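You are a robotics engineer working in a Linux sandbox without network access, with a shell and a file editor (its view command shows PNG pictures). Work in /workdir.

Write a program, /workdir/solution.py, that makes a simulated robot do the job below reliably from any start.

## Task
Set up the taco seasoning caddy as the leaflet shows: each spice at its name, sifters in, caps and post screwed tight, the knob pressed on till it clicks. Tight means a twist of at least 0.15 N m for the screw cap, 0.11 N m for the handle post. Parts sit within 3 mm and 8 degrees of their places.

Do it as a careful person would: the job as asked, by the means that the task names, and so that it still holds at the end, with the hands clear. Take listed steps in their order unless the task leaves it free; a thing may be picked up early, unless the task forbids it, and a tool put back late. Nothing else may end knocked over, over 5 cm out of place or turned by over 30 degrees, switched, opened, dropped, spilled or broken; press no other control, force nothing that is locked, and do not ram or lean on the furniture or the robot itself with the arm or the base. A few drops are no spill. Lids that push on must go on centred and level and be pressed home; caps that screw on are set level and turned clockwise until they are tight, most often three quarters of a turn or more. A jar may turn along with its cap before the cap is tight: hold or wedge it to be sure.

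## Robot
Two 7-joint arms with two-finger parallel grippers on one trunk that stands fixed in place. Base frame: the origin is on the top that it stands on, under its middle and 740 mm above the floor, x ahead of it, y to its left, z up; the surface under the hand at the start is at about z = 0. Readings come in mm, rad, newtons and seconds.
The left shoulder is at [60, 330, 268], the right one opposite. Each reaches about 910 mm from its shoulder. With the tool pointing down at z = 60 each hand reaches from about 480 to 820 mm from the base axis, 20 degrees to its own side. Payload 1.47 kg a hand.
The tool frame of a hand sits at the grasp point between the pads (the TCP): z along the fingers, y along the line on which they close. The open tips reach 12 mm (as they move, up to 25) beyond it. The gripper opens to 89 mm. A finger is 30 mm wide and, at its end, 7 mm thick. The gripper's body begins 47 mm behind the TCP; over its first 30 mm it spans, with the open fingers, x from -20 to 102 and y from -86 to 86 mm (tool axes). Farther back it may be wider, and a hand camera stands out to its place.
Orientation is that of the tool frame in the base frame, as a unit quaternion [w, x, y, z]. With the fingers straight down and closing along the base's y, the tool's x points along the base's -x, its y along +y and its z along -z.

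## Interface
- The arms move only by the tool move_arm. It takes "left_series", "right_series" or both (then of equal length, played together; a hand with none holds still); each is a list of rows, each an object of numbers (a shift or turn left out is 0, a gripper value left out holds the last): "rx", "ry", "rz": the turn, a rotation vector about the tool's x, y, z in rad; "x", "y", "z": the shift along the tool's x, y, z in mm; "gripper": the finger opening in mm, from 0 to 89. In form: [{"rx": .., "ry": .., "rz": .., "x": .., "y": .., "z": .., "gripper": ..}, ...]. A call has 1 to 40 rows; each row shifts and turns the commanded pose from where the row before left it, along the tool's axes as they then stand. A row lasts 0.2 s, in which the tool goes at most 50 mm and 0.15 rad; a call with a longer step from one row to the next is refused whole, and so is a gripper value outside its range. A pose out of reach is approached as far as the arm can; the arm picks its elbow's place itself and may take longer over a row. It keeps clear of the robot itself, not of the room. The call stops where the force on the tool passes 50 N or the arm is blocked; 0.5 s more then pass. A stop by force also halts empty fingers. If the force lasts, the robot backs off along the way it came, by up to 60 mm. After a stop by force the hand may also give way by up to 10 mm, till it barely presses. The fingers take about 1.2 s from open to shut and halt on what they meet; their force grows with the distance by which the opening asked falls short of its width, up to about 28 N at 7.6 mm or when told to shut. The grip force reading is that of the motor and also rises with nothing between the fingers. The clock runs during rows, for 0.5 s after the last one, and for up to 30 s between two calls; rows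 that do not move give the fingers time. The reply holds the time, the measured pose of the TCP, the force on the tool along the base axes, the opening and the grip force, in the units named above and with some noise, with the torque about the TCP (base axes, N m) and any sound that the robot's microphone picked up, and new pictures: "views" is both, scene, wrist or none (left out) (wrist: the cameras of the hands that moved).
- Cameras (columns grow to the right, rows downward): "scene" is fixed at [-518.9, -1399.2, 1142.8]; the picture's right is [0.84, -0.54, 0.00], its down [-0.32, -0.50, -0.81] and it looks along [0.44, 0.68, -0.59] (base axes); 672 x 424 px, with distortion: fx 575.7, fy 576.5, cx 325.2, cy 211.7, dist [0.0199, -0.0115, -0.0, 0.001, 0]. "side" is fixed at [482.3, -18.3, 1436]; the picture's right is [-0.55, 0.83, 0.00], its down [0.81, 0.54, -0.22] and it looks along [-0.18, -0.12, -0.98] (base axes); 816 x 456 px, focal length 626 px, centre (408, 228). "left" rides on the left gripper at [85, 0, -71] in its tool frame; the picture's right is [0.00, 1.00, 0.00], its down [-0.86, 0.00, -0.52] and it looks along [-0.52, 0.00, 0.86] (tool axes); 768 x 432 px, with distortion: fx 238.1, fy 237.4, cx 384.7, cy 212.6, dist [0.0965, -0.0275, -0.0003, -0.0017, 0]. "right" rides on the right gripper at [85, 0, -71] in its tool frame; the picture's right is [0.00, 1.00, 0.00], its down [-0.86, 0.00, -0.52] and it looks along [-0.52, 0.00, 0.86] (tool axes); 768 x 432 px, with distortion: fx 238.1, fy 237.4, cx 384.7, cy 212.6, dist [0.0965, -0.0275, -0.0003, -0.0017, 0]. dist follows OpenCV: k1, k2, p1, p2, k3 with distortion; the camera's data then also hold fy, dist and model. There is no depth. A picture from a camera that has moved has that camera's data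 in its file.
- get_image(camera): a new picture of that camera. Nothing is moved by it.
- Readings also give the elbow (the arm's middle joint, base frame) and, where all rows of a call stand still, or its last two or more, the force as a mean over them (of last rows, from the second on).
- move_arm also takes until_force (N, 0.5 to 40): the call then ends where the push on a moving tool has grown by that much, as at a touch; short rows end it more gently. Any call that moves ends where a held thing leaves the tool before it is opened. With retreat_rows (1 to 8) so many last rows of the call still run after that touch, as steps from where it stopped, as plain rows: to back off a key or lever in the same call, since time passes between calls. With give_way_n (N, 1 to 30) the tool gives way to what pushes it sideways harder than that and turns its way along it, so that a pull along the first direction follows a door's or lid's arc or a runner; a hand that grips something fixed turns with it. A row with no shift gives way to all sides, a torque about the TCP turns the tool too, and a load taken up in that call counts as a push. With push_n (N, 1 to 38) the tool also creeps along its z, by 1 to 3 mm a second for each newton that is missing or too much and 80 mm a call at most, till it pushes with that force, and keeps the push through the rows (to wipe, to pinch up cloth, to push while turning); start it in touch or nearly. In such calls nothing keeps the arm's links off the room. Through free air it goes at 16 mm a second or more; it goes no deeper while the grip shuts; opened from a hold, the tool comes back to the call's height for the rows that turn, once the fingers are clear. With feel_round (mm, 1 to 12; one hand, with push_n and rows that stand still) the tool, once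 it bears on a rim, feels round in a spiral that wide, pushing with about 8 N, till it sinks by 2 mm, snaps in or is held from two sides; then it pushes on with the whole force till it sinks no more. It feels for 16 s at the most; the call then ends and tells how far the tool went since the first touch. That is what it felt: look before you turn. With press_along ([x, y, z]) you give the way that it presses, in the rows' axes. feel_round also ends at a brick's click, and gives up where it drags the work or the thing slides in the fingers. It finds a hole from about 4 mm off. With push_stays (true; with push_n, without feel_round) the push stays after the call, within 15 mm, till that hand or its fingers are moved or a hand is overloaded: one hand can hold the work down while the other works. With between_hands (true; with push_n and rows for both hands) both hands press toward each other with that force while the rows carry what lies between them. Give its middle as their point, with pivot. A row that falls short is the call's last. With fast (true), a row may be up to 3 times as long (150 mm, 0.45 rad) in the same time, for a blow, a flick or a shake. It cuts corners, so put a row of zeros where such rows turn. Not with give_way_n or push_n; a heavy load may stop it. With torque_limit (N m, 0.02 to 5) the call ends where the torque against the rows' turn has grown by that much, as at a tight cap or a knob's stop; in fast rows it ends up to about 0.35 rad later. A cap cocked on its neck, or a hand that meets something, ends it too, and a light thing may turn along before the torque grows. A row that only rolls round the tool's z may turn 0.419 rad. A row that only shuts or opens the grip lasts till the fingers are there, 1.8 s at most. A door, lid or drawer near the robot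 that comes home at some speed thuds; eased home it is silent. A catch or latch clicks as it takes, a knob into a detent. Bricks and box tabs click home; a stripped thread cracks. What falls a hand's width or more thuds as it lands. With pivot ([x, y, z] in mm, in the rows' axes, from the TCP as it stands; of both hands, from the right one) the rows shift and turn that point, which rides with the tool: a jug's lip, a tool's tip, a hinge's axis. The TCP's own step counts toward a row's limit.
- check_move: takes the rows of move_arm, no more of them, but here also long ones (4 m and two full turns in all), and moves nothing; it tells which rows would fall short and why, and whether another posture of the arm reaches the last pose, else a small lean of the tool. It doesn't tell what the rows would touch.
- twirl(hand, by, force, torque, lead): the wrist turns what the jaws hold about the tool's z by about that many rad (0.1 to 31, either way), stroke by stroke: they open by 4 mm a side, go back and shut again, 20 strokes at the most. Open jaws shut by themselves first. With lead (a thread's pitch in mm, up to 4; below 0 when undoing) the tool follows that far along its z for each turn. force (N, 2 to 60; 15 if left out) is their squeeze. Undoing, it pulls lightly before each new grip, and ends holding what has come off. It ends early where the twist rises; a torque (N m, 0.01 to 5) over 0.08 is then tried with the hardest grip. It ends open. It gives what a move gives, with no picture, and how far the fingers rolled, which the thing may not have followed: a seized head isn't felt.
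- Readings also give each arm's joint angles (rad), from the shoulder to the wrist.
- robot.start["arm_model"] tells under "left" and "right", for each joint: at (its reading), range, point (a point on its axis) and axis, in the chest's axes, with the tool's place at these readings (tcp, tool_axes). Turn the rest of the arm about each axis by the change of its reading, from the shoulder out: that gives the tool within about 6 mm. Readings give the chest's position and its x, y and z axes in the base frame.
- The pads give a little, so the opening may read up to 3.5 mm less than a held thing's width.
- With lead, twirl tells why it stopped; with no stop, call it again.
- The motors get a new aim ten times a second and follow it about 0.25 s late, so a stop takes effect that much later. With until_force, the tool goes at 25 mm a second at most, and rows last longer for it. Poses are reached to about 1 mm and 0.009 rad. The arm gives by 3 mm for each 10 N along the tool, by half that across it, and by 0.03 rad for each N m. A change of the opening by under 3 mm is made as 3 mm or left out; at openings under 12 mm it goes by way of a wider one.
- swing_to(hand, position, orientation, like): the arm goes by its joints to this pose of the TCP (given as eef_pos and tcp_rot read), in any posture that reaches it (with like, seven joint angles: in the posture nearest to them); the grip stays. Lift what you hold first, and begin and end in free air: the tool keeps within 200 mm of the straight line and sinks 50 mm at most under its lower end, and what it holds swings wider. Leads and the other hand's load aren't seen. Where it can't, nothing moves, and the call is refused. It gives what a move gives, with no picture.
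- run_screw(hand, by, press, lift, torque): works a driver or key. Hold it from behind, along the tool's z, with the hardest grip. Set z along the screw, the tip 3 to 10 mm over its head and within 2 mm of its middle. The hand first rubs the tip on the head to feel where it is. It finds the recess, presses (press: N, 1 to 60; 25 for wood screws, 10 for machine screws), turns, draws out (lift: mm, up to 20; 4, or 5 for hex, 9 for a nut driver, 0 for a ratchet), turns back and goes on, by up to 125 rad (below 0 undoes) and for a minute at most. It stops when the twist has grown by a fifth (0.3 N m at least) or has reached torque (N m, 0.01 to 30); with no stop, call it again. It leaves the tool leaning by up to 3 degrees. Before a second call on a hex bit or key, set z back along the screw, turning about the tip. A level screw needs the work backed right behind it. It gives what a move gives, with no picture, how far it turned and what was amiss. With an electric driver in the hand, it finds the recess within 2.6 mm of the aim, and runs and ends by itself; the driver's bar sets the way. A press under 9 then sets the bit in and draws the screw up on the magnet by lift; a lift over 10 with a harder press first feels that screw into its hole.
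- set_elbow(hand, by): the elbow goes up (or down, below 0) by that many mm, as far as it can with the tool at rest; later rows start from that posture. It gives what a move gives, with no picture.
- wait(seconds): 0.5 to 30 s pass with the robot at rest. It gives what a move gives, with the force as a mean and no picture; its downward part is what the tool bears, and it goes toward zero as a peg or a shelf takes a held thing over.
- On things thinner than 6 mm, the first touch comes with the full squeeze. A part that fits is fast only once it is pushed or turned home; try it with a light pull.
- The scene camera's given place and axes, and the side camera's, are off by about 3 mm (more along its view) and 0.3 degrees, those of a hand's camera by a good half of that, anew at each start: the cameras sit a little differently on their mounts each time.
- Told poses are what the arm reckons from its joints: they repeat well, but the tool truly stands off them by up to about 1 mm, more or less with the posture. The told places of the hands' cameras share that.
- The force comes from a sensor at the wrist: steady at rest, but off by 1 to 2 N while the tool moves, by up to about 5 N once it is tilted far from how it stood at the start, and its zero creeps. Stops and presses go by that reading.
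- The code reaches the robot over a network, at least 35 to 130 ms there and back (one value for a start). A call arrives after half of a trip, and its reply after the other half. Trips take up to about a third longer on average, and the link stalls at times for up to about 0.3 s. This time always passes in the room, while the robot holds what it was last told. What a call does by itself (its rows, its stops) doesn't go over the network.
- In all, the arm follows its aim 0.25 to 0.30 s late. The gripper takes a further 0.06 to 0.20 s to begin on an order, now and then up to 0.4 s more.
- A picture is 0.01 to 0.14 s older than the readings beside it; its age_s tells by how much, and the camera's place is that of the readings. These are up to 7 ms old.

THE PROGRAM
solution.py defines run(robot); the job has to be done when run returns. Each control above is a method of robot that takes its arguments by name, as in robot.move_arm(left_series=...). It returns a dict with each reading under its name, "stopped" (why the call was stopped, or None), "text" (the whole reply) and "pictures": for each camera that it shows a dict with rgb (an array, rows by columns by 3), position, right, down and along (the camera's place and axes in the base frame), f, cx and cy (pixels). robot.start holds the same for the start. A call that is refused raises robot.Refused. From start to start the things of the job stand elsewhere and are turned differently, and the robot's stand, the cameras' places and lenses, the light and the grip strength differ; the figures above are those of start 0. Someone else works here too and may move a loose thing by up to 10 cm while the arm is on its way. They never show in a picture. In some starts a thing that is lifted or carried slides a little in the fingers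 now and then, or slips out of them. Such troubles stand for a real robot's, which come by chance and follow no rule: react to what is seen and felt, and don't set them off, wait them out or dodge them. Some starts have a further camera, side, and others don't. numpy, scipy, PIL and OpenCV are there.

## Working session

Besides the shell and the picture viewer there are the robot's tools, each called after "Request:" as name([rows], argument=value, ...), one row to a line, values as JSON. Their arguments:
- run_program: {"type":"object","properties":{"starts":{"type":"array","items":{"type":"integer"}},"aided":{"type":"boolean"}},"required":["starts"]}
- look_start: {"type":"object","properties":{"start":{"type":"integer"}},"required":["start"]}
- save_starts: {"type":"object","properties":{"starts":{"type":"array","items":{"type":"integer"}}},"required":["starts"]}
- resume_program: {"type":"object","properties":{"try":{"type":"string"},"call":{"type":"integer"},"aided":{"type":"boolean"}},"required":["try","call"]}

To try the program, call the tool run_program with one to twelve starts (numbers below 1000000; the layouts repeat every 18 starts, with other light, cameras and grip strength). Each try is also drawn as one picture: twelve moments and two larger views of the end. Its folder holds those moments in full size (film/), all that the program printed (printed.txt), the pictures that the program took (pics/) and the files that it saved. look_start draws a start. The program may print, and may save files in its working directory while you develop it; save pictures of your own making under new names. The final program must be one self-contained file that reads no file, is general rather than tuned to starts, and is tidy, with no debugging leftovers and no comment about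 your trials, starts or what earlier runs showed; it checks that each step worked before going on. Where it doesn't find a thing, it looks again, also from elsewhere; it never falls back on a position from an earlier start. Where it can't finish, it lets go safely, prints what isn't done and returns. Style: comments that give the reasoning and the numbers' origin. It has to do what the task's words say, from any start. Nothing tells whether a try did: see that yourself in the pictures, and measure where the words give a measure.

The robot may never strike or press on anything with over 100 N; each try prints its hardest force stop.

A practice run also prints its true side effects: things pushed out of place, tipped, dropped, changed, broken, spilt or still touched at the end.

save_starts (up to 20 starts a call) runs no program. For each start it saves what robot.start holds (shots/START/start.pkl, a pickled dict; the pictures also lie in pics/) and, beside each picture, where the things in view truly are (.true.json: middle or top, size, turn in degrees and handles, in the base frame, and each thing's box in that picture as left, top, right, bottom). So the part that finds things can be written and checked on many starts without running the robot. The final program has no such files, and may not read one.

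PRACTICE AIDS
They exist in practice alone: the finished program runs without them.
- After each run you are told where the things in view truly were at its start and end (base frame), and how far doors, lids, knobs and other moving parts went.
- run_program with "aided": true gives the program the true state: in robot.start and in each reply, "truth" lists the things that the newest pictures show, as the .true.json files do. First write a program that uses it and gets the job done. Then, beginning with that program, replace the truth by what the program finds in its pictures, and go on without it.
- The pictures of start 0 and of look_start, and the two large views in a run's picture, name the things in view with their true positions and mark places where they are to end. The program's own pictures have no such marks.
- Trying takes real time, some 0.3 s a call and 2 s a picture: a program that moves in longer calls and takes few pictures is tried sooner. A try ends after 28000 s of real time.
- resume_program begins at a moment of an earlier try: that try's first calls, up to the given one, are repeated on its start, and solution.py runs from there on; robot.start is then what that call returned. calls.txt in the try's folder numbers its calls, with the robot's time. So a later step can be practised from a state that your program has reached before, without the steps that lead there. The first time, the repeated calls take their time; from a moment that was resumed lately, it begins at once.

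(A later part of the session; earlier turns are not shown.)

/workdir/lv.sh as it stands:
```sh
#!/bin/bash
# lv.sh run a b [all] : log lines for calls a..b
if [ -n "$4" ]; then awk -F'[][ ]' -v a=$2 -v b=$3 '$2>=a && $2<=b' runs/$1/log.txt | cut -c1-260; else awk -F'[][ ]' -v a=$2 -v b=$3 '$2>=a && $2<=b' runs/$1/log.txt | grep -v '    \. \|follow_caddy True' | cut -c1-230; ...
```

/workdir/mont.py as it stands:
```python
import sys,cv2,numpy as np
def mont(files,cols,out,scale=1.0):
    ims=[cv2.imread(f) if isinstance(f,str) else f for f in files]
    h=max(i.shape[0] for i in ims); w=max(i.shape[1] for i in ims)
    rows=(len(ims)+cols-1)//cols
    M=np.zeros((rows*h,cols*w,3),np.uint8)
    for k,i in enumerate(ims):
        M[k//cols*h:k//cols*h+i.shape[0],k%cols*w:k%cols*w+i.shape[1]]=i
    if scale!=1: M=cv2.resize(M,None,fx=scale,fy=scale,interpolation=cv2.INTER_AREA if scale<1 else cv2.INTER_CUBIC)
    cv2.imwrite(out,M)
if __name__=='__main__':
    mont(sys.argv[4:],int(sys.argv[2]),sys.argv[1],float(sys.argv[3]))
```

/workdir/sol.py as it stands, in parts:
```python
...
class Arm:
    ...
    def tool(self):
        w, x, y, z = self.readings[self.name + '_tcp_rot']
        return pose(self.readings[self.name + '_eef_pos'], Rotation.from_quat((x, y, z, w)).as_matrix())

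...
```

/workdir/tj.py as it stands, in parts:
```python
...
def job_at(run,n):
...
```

```bash
cd /workdir; cat tj.py fake.py; ./lv.sh 018_start1015 0 2000 | tail -40; tail -22 runs/018_start1015/log.txt | cut -c1-200
```

```text
# rebuild a Job offline from a dev run's shot file
from tl import *
import types, os, re
def rawshot(f):
    p=pickle.load(open(f,'rb')); p['rgb']=cv2.imdecode(p['rgb'],cv2.IMREAD_COLOR); return p
def shot(f,cam=None):
    p=rawshot(f)
    if cam is None: cam=Camera(); cam.mount=p['mount']; cam.wood=p['wood']
    s=Shot(p,cam,p['tool'],p['opening']); s.p=p; s.truth=p['truth']; s.name=f; return s
def set_tool(job,h,T,q=None,opening=None):
    arm=job.left if h=='left' else job.right; x,y,z,w=Rotation.from_matrix(T[:3,:3]).as_quat()
    arm.readings[h+'_eef_pos']=T[:3,3]; arm.readings[h+'_tcp_rot']=[w,x,y,z]; arm.aim=T
    arm.readings[h+'_joint angles']=arm.solve(T,roll=3.1) if q is None else q
    if opening is not None: arm.readings[h+'_gripper_width']=opening
    return arm
def job_at(run,n):
    st=pickle.load(open('shots/0/start.pkl','rb')); job=Job(types.SimpleNamespace(start=st,Refused=Exception))
    fs=sorted(glob.glob(run+'/s[0-9]*.pkl')); f=[x for x in fs if int(x[-8:-4])<=n][-1]; p=rawshot(f)
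    if 'solids' in p:
        def mk(d):
            s=Solid.__new__(Solid); s.__dict__.update(d); return s
        job.room.fixed,job.room.mats=[[mk(d) for d in l] for l in p['solids']]; job.room.leaflet=p['leaflet']; job.room.mats=dict(zip((1,-1),job.room.mats))
    else: job.scout.find_furniture([shot(x) for x in fs[:10]])
    job.room.caddy=p['caddy']
    for k,name,T,m in p['parts']:
        part=Part({q.name:q for q in KINDS}[k],T); part.name=name; job.room.parts.append(part)
        if m: job.room.mounted[part]=np.linalg.inv(p['caddy'])@T
    set_tool(job,p['hand'],p['tool'],p.get('joints'),p['opening'])
    return job,p
# kinematic stand-in for the robot: runs Worker.pick / lay_down / carry without pictures
from tj import *
class Fake:
    Refused=type('R',(Exception,),{})
    def __init__(s,job): s.job=job; s.worst={}; s.q={}
    def note(s,arm,T):
        room=s.job.room; but=[s.part]
        c=clearance(hand_balls(arm.opening),T,room.things(but)+room.ground())[0]; s.worst['clear']=min(s.worst.get('clear',99),c)
    def put(s,arm,T,q):
        x,y,z,w=Rotation.from_matrix(T[:3,:3]).as_quat(); h=arm.name
        return {h+'_eef_pos':T[:3,3].copy(),h+'_tcp_rot':[w,x,y,z],h+'_joint angles':q,'text':'','stopped':None}
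    def move_arm(s,**k):
        h='left' if 'left_series' in k else 'right'; arm=getattr(s.job,h); T=arm.tool; q=arm.joints; w=arm.opening
        for r in k[h+'_series']:
            T=T@pose([r.get(a,0) for a in 'xyz'],turn([r.get('r'+a,0) for a in 'xyz'])); w=r.get('gripper',w)
            q2=arm.solve(T,q,3.1)
            if q2 is None: s.worst['lost']=s.worst.get('lost',0)+1
            else: q=q2
            if 'until_force' not in k: s.note(arm,T)
        rep=s.put(arm,T,q); rep[h+'_gripper_width']=max(w,s.part.kind.width); return rep
    def swing_to(s,hand,position,orientation,like):
        arm=getattr(s.job,hand); w,x,y,z=orientation; return s.put(arm,pose(position,Rotation.from_quat((x,y,z,w)).as_matrix()),np.array(like))
def chain(job,part,arm,slot):
    f=Fake(job); f.part=part; arm.robot=f; arm.look=lambda:None; job.scout.refit=lambda *a:None
    w=job.workers[arm]; out=[]; t=time.time(); set_tool(job,arm.name,pointing((300,arm.side*580,240),arm.side*30*DEG),opening=60)
    def feel(shift,force): arm.move(shifted(arm.aim,(-20*UP if arm.held else shift))); return False
    arm.feel=feel
    try:
      for step in range(6):
        plan=w.plan(part,slot)
        if plan is None: raise Trouble('NONE')
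        straight=w.pick(part,slot,plan); T=arm.tool; grasp=arm.held[1]
        out.append(f"L{lean_of(grasp)/DEG:.0f} sl{180-tilt(T)/DEG:.0f} j{arm.joints[6]:.1f}")
        if straight:
            w.carry([shifted(g,(part.kind.rim+14-part.kind.rest)*UP) for g in w.planner.settings(arm,part,grasp,slot.seats(part.kind.rest),slot.beside,gap=-2)])
            arm.held=None; job.scout.park(arm)
            return True,out+[str({k:round(float(v),1) for k,v in f.worst.items()})],time.time()-t
        w.lay_down(); out[-1]+=f" >{part.centre[:2].round()} t{tilt(part.T)/DEG:.0f} j{arm.joints[6]:.1f}"
        part.T=shifted(part.T,(job.room.height(part.centre[:2])[0]-part.hull[:,2].min())*UP)
        if tilt(part.T)<0.8: part.T=pose((*part.centre[:2],job.room.height(part.centre[:2])[0]),about_z(bearing(part.T[:,1])))
        n=len(job.scout.views(arm,arm.tool[:3,3]*(1,1,0))),len(job.scout.scan(arm))
        if n!=(2,5): out[-1]+=f' views{n}'
    except Trouble as e: out.append(str(e))
    return False,out,time.time()-t
[31 44s] calibrate right [295.29, 49.83] 36.12 q 0.57 [-0.  -2.3 -1.4] 
[40 59s] calibrate left [295.54, 50.72] 36.13 q 0.54 [ 0.8 -0.3  1.9] 
[40 59s] read_pockets True 0.72
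[40 59s] take_stock CUMI[139,411,41]/0/r14 OREG[418,310,48]/1/r12 GARL[152,237,44]/13/r12 CHIL[325,393,48]/1/r8 PAPR[233,354,48]/0/r8 post[390,391,75]/0/r14. (14.7s)
[40 59s] take_stock sift[263,-244,13]/1/r12 sift[267,-140,14]/1/r12 sift[190,-121,12]/0/r10 sift[202,-290,13]/1/r9 sift[126,-155,6]/1/r9 cap[398,-215,18]/1/r12 cap[398,-140,19]/1/r12 cap[333,-140,18]/1/r12 cap[333,-215,18]/1/r11 c
[40 59s] choose == PAPRIKA: PAPRIKA [233.4 353.6  48. ] left at [235.  346.   66.2] yaw -78 slant 35 play 14 straight True 
[44 86s] refit PAPRIKA [233.9 352.7  48. ] tilt 0.0 q 0.51 last 0.57 err [ 0.9 -0.3  0. ] paprika tilt 0 tints [31. 77.  1.  0.  0.] 
[47 90s] refit PAPRIKA [233.6 352.7  48. ] tilt 0.0 q 0.52 last 0.49 err [ 0.6 -0.3  0. ] paprika tilt 0 tints [30. 81.  1.  0.  0.] 
[48 92s] take_hold PAPRIKA foot [27.   0.  53.2] lean -35.0 
[52 99s] DROPPED PAPRIKA [298.5 265.5 138.3] -45.0
[52 99s] TROUBLE in advance dev drop
[74 124s] seat look_again new shaker off [-2.4 -3.1 -0.5] tilt 3.0 q 0.06 rating 1.2 n 2 err [ 196.4 -227.7   17.4] garlic tilt 14
[74 124s] take_stock CUMI[138,411,40]/1/r23 OREG[418,310,48]/0/r18 CHIL[325,393,48]/1/r11 GARL[152,237,42]/4/r11 post[390,391,75]/0/r13. (27.0s)
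[74 124s] choose == CUMIN: CUMIN [138.5 410.8  40.3] left at [137.4 418.5  58.5] yaw 96 slant 35 play 14 straight True 
[78 156s] refit CUMIN [138.5 411.3  41. ] tilt 0.0 q 0.45 last 0.54 err [-0.5  0.3  0. ] cumin tilt 0 tints [ 3.  7. 65.  5.  9.] 
[81 161s] refit CUMIN [138.7 411.7  41. ] tilt 0.0 q 0.49 last 0.47 err [-0.3  0.7  0. ] cumin tilt 0 tints [ 2.  6. 49.  3.  6.] 
[82 163s] take_hold CUMIN foot [27.1  0.  54.1] lean -34.9 
[84 166s] TROUBLE in carry the left hand fell 433 mm short
[107 200s] seat look_again new shaker off [-4.9  1.9 -2.9] tilt 4.0 q 0.15 rating 3.2 n 2 err [ 120.8 -248.5   15. ] garlic tilt 14
[107 200s] take_stock CUMI[538,368,41]/1/r18 OREG[418,309,48]/1/r12 CHIL[325,393,48]/1/r11 GARL[152,237,41]/2/r9 PAPR[304,332,48]/5/r4 post[390,391,75]/1/r12. (23.7s)
[107 200s] choose == PAPRIKA: PAPRIKA [304.5 331.7  48.1] left at [305.4 333.2  68.7] yaw 69 slant 5 play 14 straight True 
[111 227s] refit PAPRIKA [304.4 335.1  43.1] tilt 0.0 q 0.22 last 0.20 err [-1.6 -0.9 -7.9] paprika tilt 38 tints [16. 40.  2.  0.  0.] 
[114 231s] TROUBLE in refit the PAPRIKA is not where it was seen
[136 260s] seat look_again new shaker off [-0.7 -3.9 -1.5] tilt 2.6 q 0.07 rating 1.5 n 2 err [ 196.5 -227.2   16.4] garlic tilt 14
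[136 260s] take_stock OREG[418,310,48]/0/r17 GARL[152,237,41]/1/r11 CHIL[325,393,48]/2/r10 CUMI[286,114,42]/88/r4 post[390,391,75]/0/r19. (26.9s)
[136 260s] choose == CUMIN: CUMIN [285.6 113.8  42.2] left at [300.5 114.5  61.5] yaw 0 slant 48 play 14 straight True 
[141 292s] TROUBLE in refit the CUMIN is not where it was seen
[143 295s] follow_caddy False [295.24, 50.66] 36.10 q 0.00 
[143 295s] follow_caddy False [295.24, 50.66] 36.10 q 0.00 
[143 295s] END cpu 108 real 445 pics 55 MB 462
    try: _real_run(_Logged(robot))
         ~~~~~~~~~^^^^^^^^^^^^^^^^
  File "solution.py", line 1696, in run
    step()
    ~~~~^^
  File "solution.py", line 1677, in run
    self.look_again()
    ~~~~~~~~~~~~~~~^^
  File "solution.py", line 1744, in new
    try: r = old(self, *a, **k)
             ~~~^^^^^^^^^^^^^^^
  File "solution.py", line 1652, in look_again
    found = worker.sitting(slot, close)
  File "solution.py", line 1530, in sitting
    found = best_fit(kind, [slot.seats(z)[0] for z in {kind.rest, kind.home}], shots, lean=0.05)
  File "solution.py", line 1766, in best_fit
    p = _old_best(kind, seeds, shots, *a, **k)
  File "solution.py", line 476, in best_fit
    part.rating = mean[i] * root[i] * np.sqrt(part.tints(shots).max())
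                                              ^^^^^^^^^^^^^^^^^^^^^
AttributeError: 'float' object has no attribute 'max'
[143 295s] END cpu 108 real 445 pics 55 MB 462
```

```bash
cd /workdir; ./lv.sh 018_start1015 82 92 all;  ./lv.sh 018_start1015 136 143 all; cat > t14.py <<'E'
from tj import *
import sys
job,p=job_at('runs/018_start0',188)
arm=job.left
print(arm.tool.round(2), arm.joints)
E
python3 t14.py
```

```text
[82 163s]    . l move_ 1  [137.3, 420.3, 59.9] F [0.5, -0.1, 0.0] w 41.9 j3,7 [-0.175, 0.284] 
[82 163s] take_hold CUMIN foot [27.1  0.  54.1] lean -34.9 
[83 164s]    . l move_ 3  [137.1, 419.8, 85.4] F [0.3, -0.1, -1.3] w 41.9 j3,7 [-0.138, 0.311] 
[84 166s]    . l move_ 26  [147.2, 408.0, 85.8] F [0.2, 0.0, -1.3] w 41.9 j3,7 [-0.11, 0.339] left hand out of reach, approached as far as the arm can: row 2 (row 2: the arm would meet the robot's body; short by 4.0 mm and 0.0 rad)
[84 166s] TROUBLE in carry the left hand fell 433 mm short
[85 168s]    . l move_ 3  [147.3, 408.5, 105.8] F [0.3, -0.1, -1.2] w 41.9 j3,7 [0.159, 0.237] 
[86 174s]    . l move_ 27  [537.3, 375.1, 79.9] F [0.4, -0.1, -1.2] w 41.9 j3,7 [0.557, 1.023] 
[87 176s]    . l move_ 6 {'until_force': 3} [536.8, 376.7, 59.9] F [0.7, -0.2, -0.2] w 41.9 j3,7 [0.576, 1.014] stopped in row 6 (left hand): TOUCH
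[88 177s]    . l move_ 1  [536.5, 375.6, 59.9] F [0.4, -0.2, -0.6] w 51.1 j3,7 [0.578, 1.014] 
[89 179s]    . l move_ 5  [530.4, 415.2, 116.9] F [0.5, -0.1, -0.7] w 51.1 j3,7 [0.548, 1.018] 
[90 180s]    . l move_ 3  [529.7, 415.2, 194.8] F [0.6, 0.1, -0.8] w 51.1 j3,7 [0.543, 1.08] 
[91 182s]    . l swing   [540.9, 437.6, 195.0] F [0.2, -0.2, -0.4] w 51.1 j3,7 [0.012, 0.925] 
[92 183s]    . l move_ 1  [540.7, 438.3, 175.3] F [0.4, -0.1, -0.4] w 51.1 j3,7 [0.012, 0.923] 
[136 260s] follow_caddy True [295.24, 50.66] 36.10 q 0.55 
[136 260s] seat look_again new shaker off [-0.7 -3.9 -1.5] tilt 2.6 q 0.07 rating 1.5 n 2 err [ 196.5 -227.2   16.4] garlic tilt 14
[136 260s] take_stock OREG[418,310,48]/0/r17 GARL[152,237,41]/1/r11 CHIL[325,393,48]/2/r10 CUMI[286,114,42]/88/r4 post[390,391,75]/0/r19. (26.9s)
[136 260s] choose == CUMIN: CUMIN [285.6 113.8  42.2] left at [300.5 114.5  61.5] yaw 0 slant 48 play 14 straight True 
[137 288s]    . l move_ 1  [373.9, 15.2, 194.9] F [0.7, 0.1, -0.2] w 61.9 j3,7 [0.068, 0.908] 
[138 290s]    . l swing   [302.4, 56.4, 195.2] F [1.0, 0.4, -0.4] w 61.9 j3,7 [-0.003, 0.457] 
[140 292s]    . l move_ 6  [351.7, 116.6, 107.8] F [0.8, 0.4, -0.2] w 56.0 j3,7 [-0.054, 0.274] 
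[141 292s] TROUBLE in refit the CUMIN is not where it was seen
[142 293s]    . l move_ 1  [351.5, 116.7, 107.9] F [0.9, 0.4, -0.4] w 61.9 j3,7 [-0.056, 0.274] 
[143 295s]    . l move_ 4  [389.4, 118.0, 140.3] F [0.2, 0.5, 0.0] w 61.9 j3,7 [-0.063, 0.29] 
[143 295s] follow_caddy False [295.24, 50.66] 36.10 q 0.00 
[143 295s] follow_caddy False [295.24, 50.66] 36.10 q 0.00 
[143 295s] END cpu 108 real 445 pics 55 MB 462
[[  0.72   0.33  -0.61 423.1 ]
 [  0.25  -0.94  -0.21  17.8 ]
 [ -0.64   0.    -0.76  39.1 ]
 [  0.     0.     0.     1.  ]] [0.44  0.661 0.054 1.73  0.482 1.295 0.565]
```

```bash
cd /workdir; cat tl.py | head -60; cat t13.py; ls runs/018_start1015/*.pkl | tr '\n' ' ' | sed 's#runs/018_start1015/##g'
```

```text
# offline test helpers
import pickle, glob, time, sys
from sol import *
from mont import mont
RUNS=sorted(glob.glob('/workdir/runs/013_start*'))
def tool_of(st,h):
    q=st[h+'_tcp_rot']; return pose(st[h+'_eef_pos'],Rotation.from_quat([*q[1:],q[0]]).as_matrix())
def load(f,cam=None,h=None):
    p=pickle.load(open(f,'rb')); st=p['state']
    if h is None: h=min(('left','right'),key=lambda h:norm(np.array(st[h+'_eef_pos'])-p['position']))
    s=Shot(p,cam or Camera(),tool_of(st,h),st[h+'_gripper_width']); s.truth=p.get('truth'); s.state=st; s.name=f
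    return s
def draw(shot,items,scale=3,box=None,mask=False):
    im=cv2.resize(shot.rgb[:,:,::-1],None,fx=scale,fy=scale,interpolation=cv2.INTER_CUBIC)
    im=np.uint8(255*(im/255.)**0.7)
    if mask:
        m=cv2.resize(np.uint8(shot.depth<5000),None,fx=scale,fy=scale,interpolation=cv2.INTER_NEAREST)
        im[cv2.morphologyEx(m,cv2.MORPH_GRADIENT,np.ones((2,2)))>0]=(255,0,255)
    for model,T in items:
        uv,n,w,c=shot.project(model,(shot.view@T)[None]); r=shot.response(uv,n,c)[0]
        for p,ww,rr in zip(uv[0],w[0],r):
            if ww>0: cv2.circle(im,tuple((((p+.5)*scale-.5)*16).astype(int)),20,(0,255,0) if rr>0.3 else (255,0,0) if rr>0 else (0,0,255),-1,cv2.LINE_AA,4)
    if box is not None:
        c,r=box; u,v=(shot.pixels(c)*scale).astype(int); r=int(r*scale*238/apply(shot.view,c)[2])
        im=cv2.getRectSubPix(im,(2*r,2*r),(float(u),float(v)))
    return im
np.set_printoptions(suppress=True,linewidth=200)
KIND={'shaker':'jar','insert':'sifter','cap':'cap','post':'post'}
def kind_of(t): return KIND[t['name'].split()[-1]]
def tpose(t):
    return pose(np.array(t['centre'],float)-[0,0,t['size'][2]/2],about_z(t['yaw']*DEG))
def cam_of(run,h):
    c=Camera(); c.mount=pickle.load(open('/workdir/tmp/cal.pkl','rb'))[run[-3:],h][0]; return c
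KD=dict(jar=SHAKER,sifter=SIFTER,cap=CAP,post=POST,knob=KNOB)
from tj import *
run='runs/016_start8'; job,p=job_at(run,41); fs=sorted(glob.glob(run+'/s[0-9]*.pkl')); cam=Camera(); q=rawshot(fs[12]); cam.mount=q['mount']; cam.wood=q['wood']; print(q['hand'])
shots=[shot(f,cam) for f in fs[5:10]]; room=job.room; room.parts=[]
for s in shots: s.hide(room.blinds())
places=room.places(np.array([380,0]),320,760); places=np.vstack([places[places[:,1]-room.caddy[1,3]<130],room.perches()])
for k in (SIFTER,CAP,KNOB):
  for q in find(k,places,shots): print(k.name,q.centre.round(),round(tilt(q.T)/DEG),round(q.rating,1),round(q.quality,2),q.tints(shots).round(2))
s0004.pkl s0006.pkl s0008.pkl s0010.pkl s0012.pkl s0015.pkl s0017.pkl s0019.pkl s0021.pkl s0023.pkl s0025.pkl s0027.pkl s0029.pkl s0031.pkl s0034.pkl s0036.pkl s0038.pkl s0040.pkl s0042.pkl s0044.pkl s0047.pkl s0058.pkl s0060.pkl s0062.pkl s0064.pkl s0066.pkl s0068.pkl s0070.pkl s0072.pkl s0074.pkl s0076.pkl s0078.pkl s0081.pkl s0093.pkl s0095.pkl s0097.pkl s0099.pkl s0101.pkl s0103.pkl s0105.pkl s0107.pkl s0109.pkl s0111.pkl s0114.pkl s0120.pkl s0122.pkl s0124.pkl s0126.pkl s0128.pkl s0130.pkl s0132.pkl s0134.pkl s0136.pkl s0139.pkl s0141.pkl 
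```

```bash
cd /workdir; for k in 1010 1012 1009; do echo == $k; ./lv.sh 018_start$k 41 2000 | grep -v 'refit\|take_hold\|check_slide\|seat \|insert shak' | cut -c1-200; done
```

```text
== 1010
[52 103s] DROPPED CHILLI [347.8 215.7 122.3] -45.0
[52 103s] TROUBLE in advance dev drop
[74 130s] take_stock OREG[471,249,48]/1/r19 GARL[169,162,41]/2/r17 CHIL[347,198,28]/90/r17 CUMI[320,341,48]/0/r16 PAPR[222,239,48]/0/r15 post[439,341,75]/0/r13. (29.6s)
[74 130s] choose == CUMIN: CUMIN [319.7 340.8  47.8] left at [319.6 340.7  68.5] yaw -55 slant 0 play 14 straight True 
[94 191s] choose == CHILLI: CHILLI [346.6 197.8  28.5] left at [334.1 189.9  39.8] yaw -148 slant 35 play 14 straight False 
[107 213s] TROUBLE in advance the CHILLI was set down for a better grasp
[130 242s] take_stock OREG[470,249,48]/1/r20 PAPR[222,240,48]/0/r18 CHIL[568,329,41]/1/r14 GARL[169,162,40]/2/r14 post[440,340,75]/0/r14. (30.1s)
[130 242s] choose == CHILLI: CHILLI [568.5 329.4  40.7] left at [568.4 329.1  61.4] yaw 6 slant 1 play 14 straight True 
[140 286s] TROUBLE in carry the CHILLI slipped out of the fingers
[160 311s] take_stock PAPR[222,240,48]/0/r19 OREG[470,249,48]/1/r18 GARL[169,162,41]/1/r16 CHIL[536,269,21]/88/r13 post[440,341,75]/0/r14. (29.9s)
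[160 311s] choose == CHILLI: CHILLI [536.3 269.2  21.3] left at [538.2 277.5  35.5] yaw 83 slant 22 play 14 straight False (2.4s)
[173 367s] TROUBLE in advance the CHILLI was set down for a better grasp
[195 392s] take_stock OREG[470,249,48]/1/r18 PAPR[222,240,48]/0/r18 CHIL[348,217,29]/90/r17 GARL[169,162,41]/2/r16 post[439,341,75]/0/r13. (29.4s)
[195 392s] choose == CHILLI: CHILLI [347.8 216.9  28.8] left at [345.  232.5  39.2] yaw 100 slant 40 play 14 straight False 
[224 460s] take_stock PAPR[222,239,48]/0/r19 OREG[471,249,47]/0/r18 GARL[168,162,41]/1/r17 CHIL[414,240,29]/90/r13 post[440,340,75]/0/r16. (29.3s)
[224 460s] choose NONE (1.6s)
[269 550s] take_stock PAPR[222,240,48]/0/r28 GARL[168,163,41]/0/r24 OREG[471,249,48]/0/r23 CHIL[413,240,28]/89/r17. (39.7s)
[269 550s] choose NONE (1.4s)
[269 550s] TROUBLE in advance no shaker is to be found or grasped
[289 605s] take_stock sift[301,-155,15]/2/r16 sift[290,-318,15]/0/r15 sift[223,-226,15]/0/r13 sift[223,-163,14]/1/r13 sift[173,-143,8]/1/r10 cap[383,-264,20]/2/r17 cap[383,-189,20]/1/r15 cap[447,-264,
[289 605s] choose NONE (1.4s)
[334 672s] take_stock PAPR[222,240,48]/0/r28 GARL[168,163,41]/0/r24 OREG[471,249,47]/0/r23 CHIL[412,240,28]/90/r17. (40.2s)
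[334 672s] choose NONE (1.4s)
[334 672s] TROUBLE in advance no shaker is to be found or grasped
[337 707s] END cpu 282 real 917 pics 137 MB 586
== 1012
[52 102s] DROPPED PAPRIKA [430.  431.1 127.3] 59.99999999999999
[52 102s] TROUBLE in advance dev drop
[74 129s] take_stock CUMI[172,440,41]/1/r17 CHIL[411,299,48]/0/r16 OREG[348,411,48]/1/r15 GARL[170,265,41]/2/r14 PAPR[405,434,31]/90/r12 post[417,361,19]/90/r12. (28.4s)
[74 129s] choose == CUMIN: CUMIN [172.1 440.4  40.8] left at [177.5 439.4  60.3] yaw -8 slant 24 play 14 straight True 
[95 189s] choose NONE 
[140 245s] take_stock GARL[170,264,41]/1/r22 CHIL[411,299,47]/1/r17 OREG[347,410,48]/1/r15 PAPR[405,434,30]/90/r11. (41.4s)
[140 245s] choose NONE 
[140 245s] TROUBLE in advance no shaker is to be found or grasped
[156 294s] take_stock sift[322,-76,15]/1/r14 sift[315,-229,15]/0/r14 sift[249,-136,14]/1/r13 sift[174,-142,7]/0/r11 sift[178,-55,7]/1/r10 cap[383,-165,20]/2/r14 cap[382,-90,19]/2/r14 cap[471,-77,20]/1
[156 294s] choose NONE 
[201 355s] take_stock GARL[170,265,41]/1/r22 CHIL[411,299,47]/1/r17 OREG[347,411,48]/1/r15 PAPR[405,434,30]/90/r10. (40.2s)
[201 355s] choose NONE 
[201 355s] TROUBLE in advance no shaker is to be found or grasped
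[217 406s] take_stock OREG[348,411,48]/0/r16 CHIL[411,299,48]/1/r12 GARL[170,265,41]/2/r12 PAPR[406,434,31]/90/r8 post[417,361,19]/90/r6. (20.6s)
[217 406s] choose NONE 
[262 481s] take_stock GARL[170,264,41]/1/r23 CHIL[411,299,47]/1/r17 OREG[347,410,48]/1/r15 PAPR[405,434,30]/90/r11. (40.0s)
[262 481s] choose NONE 
[262 481s] TROUBLE in advance no shaker is to be found or grasped
[265 516s] END cpu 211 real 724 pics 116 MB 570
== 1009
[41 65s] calibrate left [344.47, 0.35] 35.90 q 0.55 [-0.5 -1.2 -2. ] 
[41 65s] read_pockets True 0.73
[41 65s] take_stock OREG[454,269,48]/1/r13 GARL[193,185,44]/8/r11 PAPR[307,158,48]/0/r11 CUMI[171,337,42]/1/r10 CHIL[385,331,48]/0/r8 post[440,341,75]/0/r12. (16.0s)
[41 65s] take_stock sift[294,-257,14]/1/r13 sift[287,-325,14]/3/r12 sift[317,-189,14]/1/r11 sift[228,-186,14]/3/r10 sift[173,-167,7]/3/r9 cap[449,-264,19]/1/r13 cap[383,-264,19]/3/r12 cap[383,-339,19]
[41 65s] choose == CHILLI: CHILLI [385.2 330.6  47.8] left at [385.3 323.9  66.7] yaw -90 slant 30 play 14 straight True (1.7s)
[53 109s] DROPPED CHILLI [369.  233.2 114.6] -45.0
[53 109s] TROUBLE in advance dev drop
[75 133s] take_stock PAPR[307,157,48]/0/r20 CHIL[339,246,48]/1/r18 GARL[192,184,44]/9/r18 CUMI[170,337,41]/1/r18 OREG[454,268,48]/1/r15 post[440,340,75]/0/r15. (29.6s)
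[75 133s] choose == CUMIN: CUMIN [169.9 337.   40.7] left at [176.1 338.9  59.6] yaw 14 slant 29 play 14 straight True 
[95 193s] choose == CHILLI: CHILLI [339.4 246.   47.8] left at [339.3 246.2  68.5] yaw -23 slant 1 play 14 straight True 
[115 220s] choose == sifter of CHILLI: sifter [ 294.2 -257.4   13.8] right at [ 294.3 -258.    36.5] yaw -75 slant 1 play 14 straight True 
[128 241s] DROPPED sifter [ 430.  -315.3  128.9] -50.0
[128 241s] TROUBLE in advance dev drop
[150 266s] take_stock sift[317,-190,14]/1/r18 sift[287,-325,14]/0/r15 sift[228,-186,14]/1/r14 sift[173,-167,6]/2/r13 sift[409,-304,10]/14/r9 cap[384,-190,19]/1/r19 cap[384,-265,19]/2/r17 cap[449,-264,
[150 266s] choose == sifter of CUMIN: sifter [ 317.4 -189.8   13.9] right at [ 317.7 -189.4   36.6] yaw 45 slant 1 play 14 straight True 
[163 292s] insert sifter foot at [ 0.3  1.1 -1.3] 
[174 309s] choose == sifter of CHILLI: sifter [ 287.5 -324.7   13.7] right at [ 288.7 -325.9   36.4] yaw -45 slant 5 play 14 straight True 
[187 327s] insert sifter foot at [ 0.2 -0.2 -1.6] 
[198 343s] choose == cap of CHILLI: cap [ 383.6 -189.7   19. ] right at [ 383.2 -189.7   37.1] yaw -60 slant 1 play 14 straight True 
[210 366s] DROPPED cap [ 430.  -275.3  117.9] -45.0
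[210 366s] TROUBLE in advance dev drop
[232 393s] take_stock sift[174,-167,6]/0/r13 sift[229,-186,14]/1/r13 cap[481,-178,19]/2/r16 cap[383,-340,19]/2/r16 cap[383,-264,19]/2/r14 cap[450,-263,18]/1/r12 cap[425,-283,27]/30/r7 knob[477,-366,19
[232 393s] choose == cap of CUMIN: cap [ 481.5 -178.5   18.5] right at [ 480.9 -178.1   36.6] yaw -60 slant 2 play 14 straight True 
[245 420s] insert cap foot at [ 0.   0.2 -0.3] 
[260 471s] choose == cap of CHILLI: cap [ 383.2 -340.1   19.1] right at [ 382.5 -340.3   37.2] yaw -75 slant 2 play 14 straight True 
[266 480s] TROUBLE in pick the fingers met something on their way to the cap
[288 506s] take_stock sift[174,-167,7]/1/r14 sift[228,-186,14]/1/r14 cap[383,-264,19]/2/r14 cap[451,-262,17]/3/r12 cap[383,-340,19]/1/r8 cap[425,-282,26]/26/r7 knob[477,-366,19]/3/r13. (7.5s)
[288 506s] choose == cap of CHILLI: cap [ 382.9 -264.2   19. ] right at [ 382.2 -264.1   37.1] yaw -30 slant 2 play 14 straight True 
[301 534s] insert cap foot at [-0.2  0.3 -0.2] 
[316 594s] choose == post: post [440.1 340.1  74.7] left at [439.9 340.1 114.1] yaw -75 slant 0 play 14 straight True 
[329 616s] DROPPED post [430.  333.2 191.9] 50.0
[329 616s] TROUBLE in advance dev drop
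[349 640s] take_stock PAPR[306,158,48]/0/r20 GARL[192,184,44]/9/r18 OREG[454,268,48]/1/r17 post[130,439,11]/89/r9. (28.5s)
[349 640s] choose == post: post [130.  439.3  11.3] left at [138.5 473.1  30.3] yaw 76 slant 39 play 14 straight False 
[362 692s] TROUBLE in advance the post was set down for a better grasp
[382 716s] take_stock GARL[192,183,44]/10/r19 PAPR[307,158,48]/1/r17 OREG[446,262,48]/1/r17 post[546,291,11]/91/r11. (29.4s)
[382 716s] choose == post: post [546.  290.7  11.2] left at [524.3 269.6  27.2] yaw 44 slant 4 play 14 straight False 
[395 767s] TROUBLE in advance the post was set down for a better grasp
[417 791s] take_stock OREG[446,262,48]/1/r20 GARL[192,184,44]/9/r18 PAPR[306,157,48]/0/r16 post[569,334,11]/90/r12. (31.4s)
[417 791s] choose == post: post [569.3 334.2  11.3] left at [542.3 356.8  29.6] yaw 140 slant 40 play 14 straight False 
[430 845s] TROUBLE in advance the post was set down for a better grasp
[451 874s] take_stock GARL[192,184,44]/9/r19 OREG[446,262,48]/1/r18 PAPR[306,158,48]/1/r16 post[569,334,67]/0/r13. (31.3s)
[451 874s] choose == post: post [568.9 334.4  67.4] left at [568.9 334.4 106.9] yaw -75 slant 0 play 14 straight True 
[464 925s] insert post foot at [ 0.5 -0.9 -0.2] 
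[479 1011s] choose == knob: knob [ 477.4 -365.7   18.6] right at [ 476.5 -366.1   37.9] yaw -75 slant 3 play 14 straight True 
[492 1033s] DROPPED knob [ 430.  -335.3  122.9] -45.0
[492 1033s] TROUBLE in advance dev drop
[514 1057s] take_stock sift[173,-167,6]/1/r13 sift[228,-186,13]/1/r13 sift[369,-296,10]/5/r10 cap[451,-263,19]/2/r13 cap[421,-281,27]/39/r10 cap[375,-340,19]/1/r8 knob[546,-227,19]/93/r8. (8.1s)
[514 1057s] choose NONE 
[560 1123s] take_stock knob[546,-227,19]/91/r8. (3.1s)
[560 1123s] choose NONE 
[560 1123s] TROUBLE in advance no knob is to be found or grasped
[582 1154s] take_stock OREG[446,262,48]/1/r23 GARL[191,184,43]/9/r18 PAPR[307,158,47]/0/r16. (14.1s)
[582 1154s] choose NONE 
[628 1225s] take_stock knob[546,-227,18]/92/r8. (3.2s)
[628 1225s] choose NONE 
[628 1225s] TROUBLE in advance no knob is to be found or grasped
[651 1259s] take_stock sift[173,-167,6]/0/r13 sift[229,-186,14]/0/r11 sift[369,-296,12]/5/r9 cap[452,-263,19]/2/r11 cap[422,-282,26]/37/r9 cap[375,-340,19]/3/r7 knob[546,-227,19]/93/r6. (7.1s)
[651 1259s] choose NONE 
[697 1324s] take_stock knob[546,-227,19]/92/r8. (3.2s)
[697 1324s] choose NONE 
[697 1324s] TROUBLE in advance no knob is to be found or grasped
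[700 1333s] END cpu 272 real 1656 pics 257 MB 472
```

```bash
cd /workdir; ./lv.sh 018_start1010 133 141 all | cut -c1-200; ./lv.sh 018_start1010 199 208 all| cut -c1-200; grep -n 'stopped' runs/018_start1009/log.txt | grep -v TOUCH | cut -c1-300; ./lv.sh 018_start1009 355 364 all| cut -c1-200
```

```text
[133 276s]    . l move_ 5  [568.0, 327.8, 130.8] F [0.2, -0.1, -0.1] w 57.3 j3,7 [-0.312, 0.061] 
[134 276s] refit CHILLI [568.6 329.4  41. ] tilt 0.0 q 0.44 last 0.43 err [-0.4  0.4  0. ] chilli tilt 0 tints [39. 21.  1.  0.  0.] 
[135 277s]    . l move_ 1  [568.4, 329.1, 120.9] F [0.4, -0.1, -0.6] w 57.3 j3,7 [-0.304, 0.014] 
[136 280s]    . l move_ 12 {'until_force': 5} [567.9, 329.4, 61.4] F [0.0, 0.2, 0.0] w 57.3 j3,7 [-0.276, -0.019] 
[137 280s] refit CHILLI [568.4 329.   41. ] tilt 0.0 q 0.47 last 0.49 err [-0.6  0.   0. ] chilli tilt 0 tints [32. 19.  1.  0.  0.] 
[138 282s]    . l move_ 1  [568.0, 329.3, 61.8] F [0.0, 0.0, 0.0] w 42.0 j3,7 [-0.276, -0.019] 
[138 282s] take_hold CHILLI foot [ 0.2  0.  61.8] lean 0.1 
[139 284s]    . l move_ 3  [568.3, 329.6, 86.8] F [0.3, 0.1, -1.0] w 42.0 j3,7 [-0.286, -0.003] 
[140 286s]    . l move_ 29  [514.0, 305.3, 150.4] F [-0.1, 0.1, -0.4] w 10.8 j3,7 [-0.286, 0.122] stopped in row 7 (left hand): the held thing left the tool; the commanded pose is now the measured one
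[140 286s] TROUBLE in carry the CHILLI slipped out of the fingers
[141 287s]    . l move_ 1  [514.0, 305.2, 150.6] F [0.1, 0.2, -0.4] w 16.8 j3,7 [-0.286, 0.122] 
[199 427s] refit CHILLI [347.  218.   27.8] tilt 87.3 q 0.34 last 0.16 err [-66.  -22.   -0.2] chilli tilt 90 tints [ 9.  7.  3. 62.  4.] 
[200 428s]    . l move_ 1  [336.6, 275.2, 92.3] F [-0.1, 0.3, 0.3] w 57.3 j3,7 [-0.208, 0.62] 
[201 431s]    . l move_ 12 {'until_force': 5} [345.0, 231.8, 52.6] F [0.1, 0.3, 0.4] w 57.3 j3,7 [-0.115, 0.463] 
[202 431s] TROUBLE in refit the CHILLI is not where it was seen
[203 432s]    . l move_ 1  [344.8, 231.9, 52.6] F [0.0, 0.3, 0.4] w 63.1 j3,7 [-0.115, 0.463] 
[204 434s]    . l move_ 4  [338.2, 268.6, 86.4] F [-0.1, 0.1, 0.6] w 63.1 j3,7 [-0.195, 0.6] 
[205 435s]    . l move_ 4  [337.5, 268.5, 194.8] F [-0.3, 0.4, 0.2] w 63.1 j3,7 [-0.166, 0.995] 
[206 438s]    . l swing   [348.0, 245.2, 194.4] F [0.1, -0.2, -0.6] w 63.1 j3,7 [-0.01, -0.883] 
[207 439s]    . l move_ 1  [347.5, 244.8, 175.0] F [0.0, -0.1, 0.1] w 63.1 j3,7 [-0.01, -0.883] 
167:[173 307s]    . r move_ 10 {'push_n': 2, 'press_along': [-0.0, -0.0, 1.0], 'give_way_n': 1} [322.0, -65.9, 136.0] F [0.2, -0.1, -0.2] w 14.4 j3,7 [0.091, 1.602] stopped in row 4 (right hand): the held thing left the tool; the commanded pose is now the measured one
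194:[197 341s]    . r move_ 10 {'push_n': 2, 'press_along': [-0.0, -0.0, 1.0], 'give_way_n': 1} [278.7, -1.8, 135.4] F [0.0, 0.1, 0.0] w 13.7 j3,7 [0.072, -0.075] stops so far: 1, the hardest at 50 N stopped in row 3 (right hand): the force on the tool passed its limit at 50 N (the readings are from
256:[256 467s]    . r twirl  {'by': 25, 'force': 20, 'torque': 0.25, 'lead': 3} [324.5, -62.6, 120.5] F [0.2, -0.1, -0.4] w 63.8 j3,7 [0.394, 1.749] stops so far: 1, the hardest at 50 N fingers rolled: 2.932 strokes: 3 stopped: the twist at the wrist rose to the torque asked for
313:[312 590s]    . r twirl  {'by': 25, 'force': 20, 'torque': 0.25, 'lead': 3} [279.2, 0.4, 119.9] F [0.2, -0.1, -0.3] w 63.8 j3,7 [0.283, 0.056] stops so far: 1, the hardest at 50 N fingers rolled: 3.822 strokes: 4 stopped: the twist at the wrist rose to the torque asked for
473:[475 1007s]    . l twirl  {'by': 25, 'force': 20, 'torque': 0.18, 'lead': 1.25} [344.4, 0.3, 131.8] F [0.5, -0.5, -0.2] w 32.3 j3,7 [0.356, 0.089] stops so far: 1, the hardest at 50 N fingers rolled: 14.172 strokes: 7 stopped: the twist at the wrist rose to the torque asked for
[355 678s]    . l move_ 14 {'until_force': 5} [145.4, 476.9, 37.2] F [1.1, -0.1, -0.2] w 35.7 j3,7 [-0.147, 0.033] stops so far: 1, the hardest at 50 N
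[356 678s] refit post [133.7 439.4  11. ] tilt 90.0 q 0.50 last 0.30 err [-0.3  1.4 -0. ] handle tilt 90 
[357 680s]    . l move_ 1  [145.4, 476.6, 36.9] F [1.3, -0.4, 0.0] w 21.7 j3,7 [-0.147, 0.033] stops so far: 1, the hardest at 50 N
[357 680s] take_hold post foot [-57.9   0.   94.2] lean 45.1 
[358 681s]    . l move_ 3  [145.2, 476.9, 61.8] F [0.5, -0.1, -0.9] w 21.7 j3,7 [-0.154, 0.051] stops so far: 1, the hardest at 50 N
[359 687s]    . l move_ 26  [549.5, 316.6, 127.1] F [0.1, -0.4, -0.6] w 21.7 j3,7 [1.695, 1.183] stops so far: 1, the hardest at 50 N
[360 689s]    . l move_ 6 {'until_force': 3} [550.1, 317.6, 109.4] F [0.2, -0.7, 1.0] w 21.7 j3,7 [1.772, 1.206] stops so far: 1, the hardest at 50 N stopped in row 6 (left hand): TOUCH
[361 690s]    . l move_ 1  [549.3, 317.0, 109.3] F [0.5, -0.4, 0.1] w 30.4 j3,7 [1.77, 1.208] stops so far: 1, the hardest at 50 N
[362 692s]    . l move_ 6  [506.6, 280.8, 164.8] F [0.8, -0.4, 0.4] w 30.4 j3,7 [1.408, 1.175] stops so far: 1, the hardest at 50 N
[362 692s] TROUBLE in advance the post was set down for a better grasp
[363 693s]    . l move_ 1  [506.7, 280.7, 164.7] F [0.7, -0.5, 0.2] w 36.5 j3,7 [1.408, 1.175] stops so far: 1, the hardest at 50 N
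[364 694s]    . l move_ 4  [479.9, 258.8, 201.0] F [0.3, -0.8, -0.4] w 36.5 j3,7 [1.213, 1.141] stops so far: 1, the hardest at 50 N
```

```bash
cd /workdir; for k in 3 8; do grep TROUBLE runs/018_start$k/log.txt | cut -c1-160; done; ./lv.sh 018_start1009 261 267 all | cut -c1-200; grep -h 'left the tool' -B3 runs/01[468]_start*/log.txt | grep '    \. ' | cut -c1-150
```

```text
[135 216s] TROUBLE in advance the CUMIN was set down for a better grasp
[170 296s] TROUBLE in advance the CUMIN was set down for a better grasp
[244 429s] TROUBLE in refit the sifter is not where it was seen
[400 698s] TROUBLE in carry the cap slipped out of the fingers
[488 898s] TROUBLE in carry the cap slipped out of the fingers
[133 213s] TROUBLE in advance the CHILLI was set down for a better grasp
[154 262s] TROUBLE in refit the CHILLI is not where it was seen
[189 333s] TROUBLE in inspect the CHILLI does not sit right
[261 474s]    . r swing   [425.7, -277.5, 195.2] F [0.0, 0.1, -0.3] w 63.8 j3,7 [-0.016, 1.438] stops so far: 1, the hardest at 50 N
[263 476s]    . r move_ 6  [379.8, -341.1, 91.8] F [-0.1, -0.3, -0.6] w 56.6 j3,7 [-0.119, 1.286] stops so far: 1, the hardest at 50 N
[264 476s] refit cap [ 382.8 -340.2   18.5] tilt 0.0 q 0.64 last 0.66 err [-0.2  0.8 -0.5] screw tilt 0 
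[265 477s]    . r move_ 1  [382.6, -340.1, 81.0] F [0.0, 0.0, -0.3] w 56.6 j3,7 [-0.106, 1.306] stops so far: 1, the hardest at 50 N
[266 480s]    . r move_ 10 {'until_force': 5} [383.4, -340.6, 41.6] F [0.1, 0.1, -0.2] w 56.6 j3,7 [-0.11, 1.286] stops so far: 1, the hardest at 50 N stopped in row 10 (right hand): TOUCH
[266 480s] TROUBLE in pick the fingers met something on their way to the cap
[267 481s]    . r move_ 1  [382.4, -340.2, 41.2] F [0.1, 0.1, -0.1] w 62.7 j3,7 [-0.108, 1.288] stops so far: 1, the hardest at 50 N
[213 311s]    . r move_ 6  [279.9, -1.2, 150.9] F [0.2, 0.4, -0.3] w 14.4 j7 -0.075 
[214 313s]    . r move_ 5 {'until_force': 4} [280.3, -1.0, 136.7] F [0.0, 0.4, -0.1] w 14.4 j7 -0.075 stopped in row 5 (right hand): TOUCH
[215 317s]    . r move_ 12 {'push_n': 38, 'give_way_n': 2} [278.2, 2.0, 133.2] F [-2.3, -0.1, 39.3] w 12.5 j7 -0.091 
[216 318s]    . r move_ 8  [273.8, -6.8, 146.2] F [0.0, 0.5, -0.6] w 13.6 j7 -0.098 stopped in row 5 (right hand): the held thing left the tool; the c
[357 512s]    . r move_ 6  [325.1, 62.0, 150.6] F [-0.3, 0.3, -0.6] w 14.4 j7 -0.115 
[358 514s]    . r move_ 5 {'until_force': 4} [325.1, 63.1, 134.9] F [-0.8, -0.5, 0.1] w 14.4 j7 -0.113 stopped in row 5 (right hand): TOUCH
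[359 517s]    . r move_ 12 {'push_n': 38, 'give_way_n': 2} [327.1, 64.5, 134.1] F [-0.3, -0.7, 37.8] w 11.2 j7 -0.12 
[360 519s]    . r move_ 8  [321.1, 56.6, 140.3] F [-0.2, 0.1, -0.9] w 13.6 j7 -0.113 stopped in row 5 (right hand): the held thing left the tool; the 
[385 549s]    . r move_ 6  [324.7, 62.7, 150.7] F [-0.6, 0.5, -0.5] w 14.0 j7 -1.421 
[386 551s]    . r move_ 5 {'until_force': 4} [325.0, 63.0, 135.2] F [-0.2, 0.1, -0.3] w 14.0 j7 -1.419 stopped in row 5 (right hand): TOUCH
[387 555s]    . r move_ 12 {'push_n': 38, 'give_way_n': 2} [322.6, 60.9, 132.0] F [-2.2, -0.7, 37.7] w 16.4 j7 -1.419 
[388 556s]    . r move_ 8  [317.8, 52.9, 146.0] F [-0.7, 0.0, -1.0] w 14.0 j7 -1.424 stopped in row 6 (right hand): the held thing left the tool; the 
[138 273s]    . l move_ 1  [108.5, 158.3, 60.1] F [-0.4, 0.6, 0.6] w 41.9 j3,7 [0.066, 0.351] 
[139 274s]    . l move_ 3  [108.1, 158.7, 85.8] F [-0.5, -0.1, -0.8] w 41.9 j3,7 [0.068, 0.367] 
[140 278s]    . l move_ 29  [214.6, -20.6, 113.0] F [-0.7, 0.5, -0.1] w 7.6 j3,7 [0.068, 0.365] stopped in row 12 (left hand): the held thing left the
[163 253s]    . r move_ 6  [278.6, -100.5, 150.2] F [0.2, 0.0, 0.5] w 13.9 j3,7 [0.003, -0.763] 
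[164 255s]    . r move_ 5 {'until_force': 4} [279.0, -100.7, 135.1] F [0.0, 0.0, 0.7] w 13.7 j3,7 [0.005, -0.764] stopped in row 5 (right hand): TOUCH
[165 258s]    . r move_ 12 {'push_n': 38, 'give_way_n': 2} [278.2, -99.8, 134.2] F [0.3, 0.5, 36.8] w 11.2 j3,7 [0.01, -0.761] 
[166 259s]    . r move_ 10 {'push_n': 2, 'give_way_n': 1} [274.0, -104.2, 134.9] F [-0.3, 0.2, 1.5] w 13.7 j3,7 [0.01, -0.763] stopped in row 4 (right
[277 559s]    . r move_ 6  [348.4, 10.0, 149.6] F [0.8, 0.9, 0.1] w 13.6 j3,7 [0.068, 1.756] 
[278 561s]    . r move_ 5 {'until_force': 4} [348.9, 10.7, 135.1] F [0.6, 0.8, 0.9] w 13.6 j3,7 [0.07, 1.758] stopped in row 5 (right hand): TOUCH
[279 564s]    . r move_ 12 {'push_n': 38, 'give_way_n': 2} [349.1, 11.2, 134.7] F [-0.4, 0.0, 37.6] w 11.2 j3,7 [0.073, 1.761] 
[280 566s]    . r move_ 10 {'push_n': 2, 'give_way_n': 1} [345.6, 7.5, 135.7] F [0.9, 0.9, 0.1] w 14.5 j3,7 [0.075, 1.761] stopped in row 4 (right han
[301 595s]    . r move_ 6  [274.8, -13.0, 150.1] F [0.7, 0.6, 0.2] w 13.9 j3,7 [0.089, 0.742] 
[302 596s]    . r move_ 5 {'until_force': 4} [275.0, -12.8, 138.8] F [0.7, 0.8, 1.0] w 13.9 j3,7 [0.093, 0.742] stopped in row 5 (right hand): TOUCH
[303 600s]    . r move_ 12 {'push_n': 38, 'give_way_n': 2} [275.7, -12.5, 134.5] F [-0.1, -0.7, 37.7] w 11.2 j3,7 [0.099, 0.75] 
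[304 601s]    . r move_ 10 {'push_n': 2, 'give_way_n': 1} [275.9, -13.2, 135.1] F [0.1, 0.0, 3.5] w 13.9 j3,7 [0.101, 0.75] stopped in row 1 (right ha
[70 127s]    . l move_ 1  [270.3, 140.3, 69.0] F [0.1, -0.2, 0.6] w 42.1 j3,7 [0.188, -0.967] 
[71 128s]    . l move_ 3  [270.8, 140.2, 94.7] F [0.3, -0.6, 0.5] w 35.9 j3,7 [0.176, -0.972] 
[72 134s]    . l move_ 28  [306.7, -252.6, 111.3] F [0.3, -0.6, 0.7] w 0.0 j3,7 [0.415, -0.527] stopped in row 27 (left hand): the held thing left the
[170 300s]    . r move_ 6  [325.2, -62.3, 149.8] F [0.2, 0.1, -0.3] w 13.7 j3,7 [0.082, 1.618] 
[171 302s]    . r move_ 5 {'until_force': 4} [325.0, -62.3, 135.1] F [-0.1, -0.6, 0.5] w 13.7 j3,7 [0.087, 1.62] stopped in row 5 (right hand): TOUCH
[172 306s]    . r move_ 12 {'push_n': 38, 'give_way_n': 2} [325.8, -61.9, 134.5] F [-2.8, -2.2, 40.4] w 12.2 j3,7 [0.087, 1.604] 
[173 307s]    . r move_ 10 {'push_n': 2, 'press_along': [-0.0, -0.0, 1.0], 'give_way_n': 1} [322.0, -65.9, 136.0] F [0.2, -0.1, -0.2] w 14.4 j3,7 [0.0
[138 282s]    . l move_ 1  [568.0, 329.3, 61.8] F [0.0, 0.0, 0.0] w 42.0 j3,7 [-0.276, -0.019] 
[139 284s]    . l move_ 3  [568.3, 329.6, 86.8] F [0.3, 0.1, -1.0] w 42.0 j3,7 [-0.286, -0.003] 
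[140 286s]    . l move_ 29  [514.0, 305.3, 150.4] F [-0.1, 0.1, -0.4] w 10.8 j3,7 [-0.286, 0.122] stopped in row 7 (left hand): the held thing left th
[310 526s]    . r move_ 6  [398.0, 38.6, 149.6] F [-0.3, 0.0, 0.4] w 14.4 j3,7 [0.073, -1.618] 
[311 528s]    . r move_ 5 {'until_force': 4} [398.3, 38.9, 135.3] F [-0.3, 0.0, 1.4] w 14.4 j3,7 [0.075, -1.616] stopped in row 5 (right hand): TOUCH
[312 531s]    . r move_ 12 {'push_n': 38, 'give_way_n': 2} [399.4, 40.0, 134.8] F [-0.4, -0.6, 37.8] w 12.4 j3,7 [0.08, -1.616] 
[313 532s]    . r move_ 10 {'push_n': 2, 'press_along': [-0.0, -0.0, 1.0000000000000002], 'give_way_n': 1} [395.9, 36.5, 135.8] F [-0.3, 0.1, 0.5] w 1
[334 562s]    . r move_ 6  [325.2, 62.3, 150.0] F [-0.4, 0.0, 0.6] w 14.4 j3,7 [0.002, -0.906] 
[335 564s]    . r move_ 5 {'until_force': 4} [325.5, 62.6, 138.7] F [-0.3, -0.5, 1.7] w 14.4 j3,7 [0.005, -0.906] stopped in row 5 (right hand): TOUCH
[336 568s]    . r move_ 12 {'push_n': 38, 'give_way_n': 2} [325.0, 63.6, 134.4] F [-1.1, -1.4, 38.0] w 10.8 j3,7 [0.012, -0.911] 
[337 569s]    . r move_ 10 {'push_n': 2, 'press_along': [-0.0, -0.0, 1.0], 'give_way_n': 1} [322.1, 58.9, 135.4] F [-0.4, 0.1, 1.0] w 14.4 j3,7 [0.017
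[398 694s]    . r move_ 1  [382.3, -264.0, 37.1] F [-0.1, -0.6, 0.8] w 42.5 j3,7 [-0.059, 1.513] 
[399 695s]    . r move_ 3  [383.1, -264.0, 61.8] F [0.0, -0.2, 0.1] w 42.5 j3,7 [-0.058, 1.52] 
[400 698s]    . r move_ 17  [392.0, -125.0, 108.8] F [-0.5, -0.2, 0.3] w 14.4 j3,7 [0.131, 1.597] stopped in row 10 (right hand): the held thing left 
[486 892s]    . r move_ 1  [371.7, -419.7, 30.2] F [0.3, -0.5, 0.4] w 41.9 j3,7 [-0.122, 1.031] 
[487 893s]    . r move_ 3  [371.5, -419.3, 54.5] F [0.1, -0.8, -0.2] w 41.9 j3,7 [-0.12, 1.049] 
[488 898s]    . r move_ 35  [259.3, -174.7, 54.9] F [0.1, -0.7, -0.1] w 25.9 j3,7 [0.346, 1.443] stopped in row 15 (right hand): the held thing left t
```

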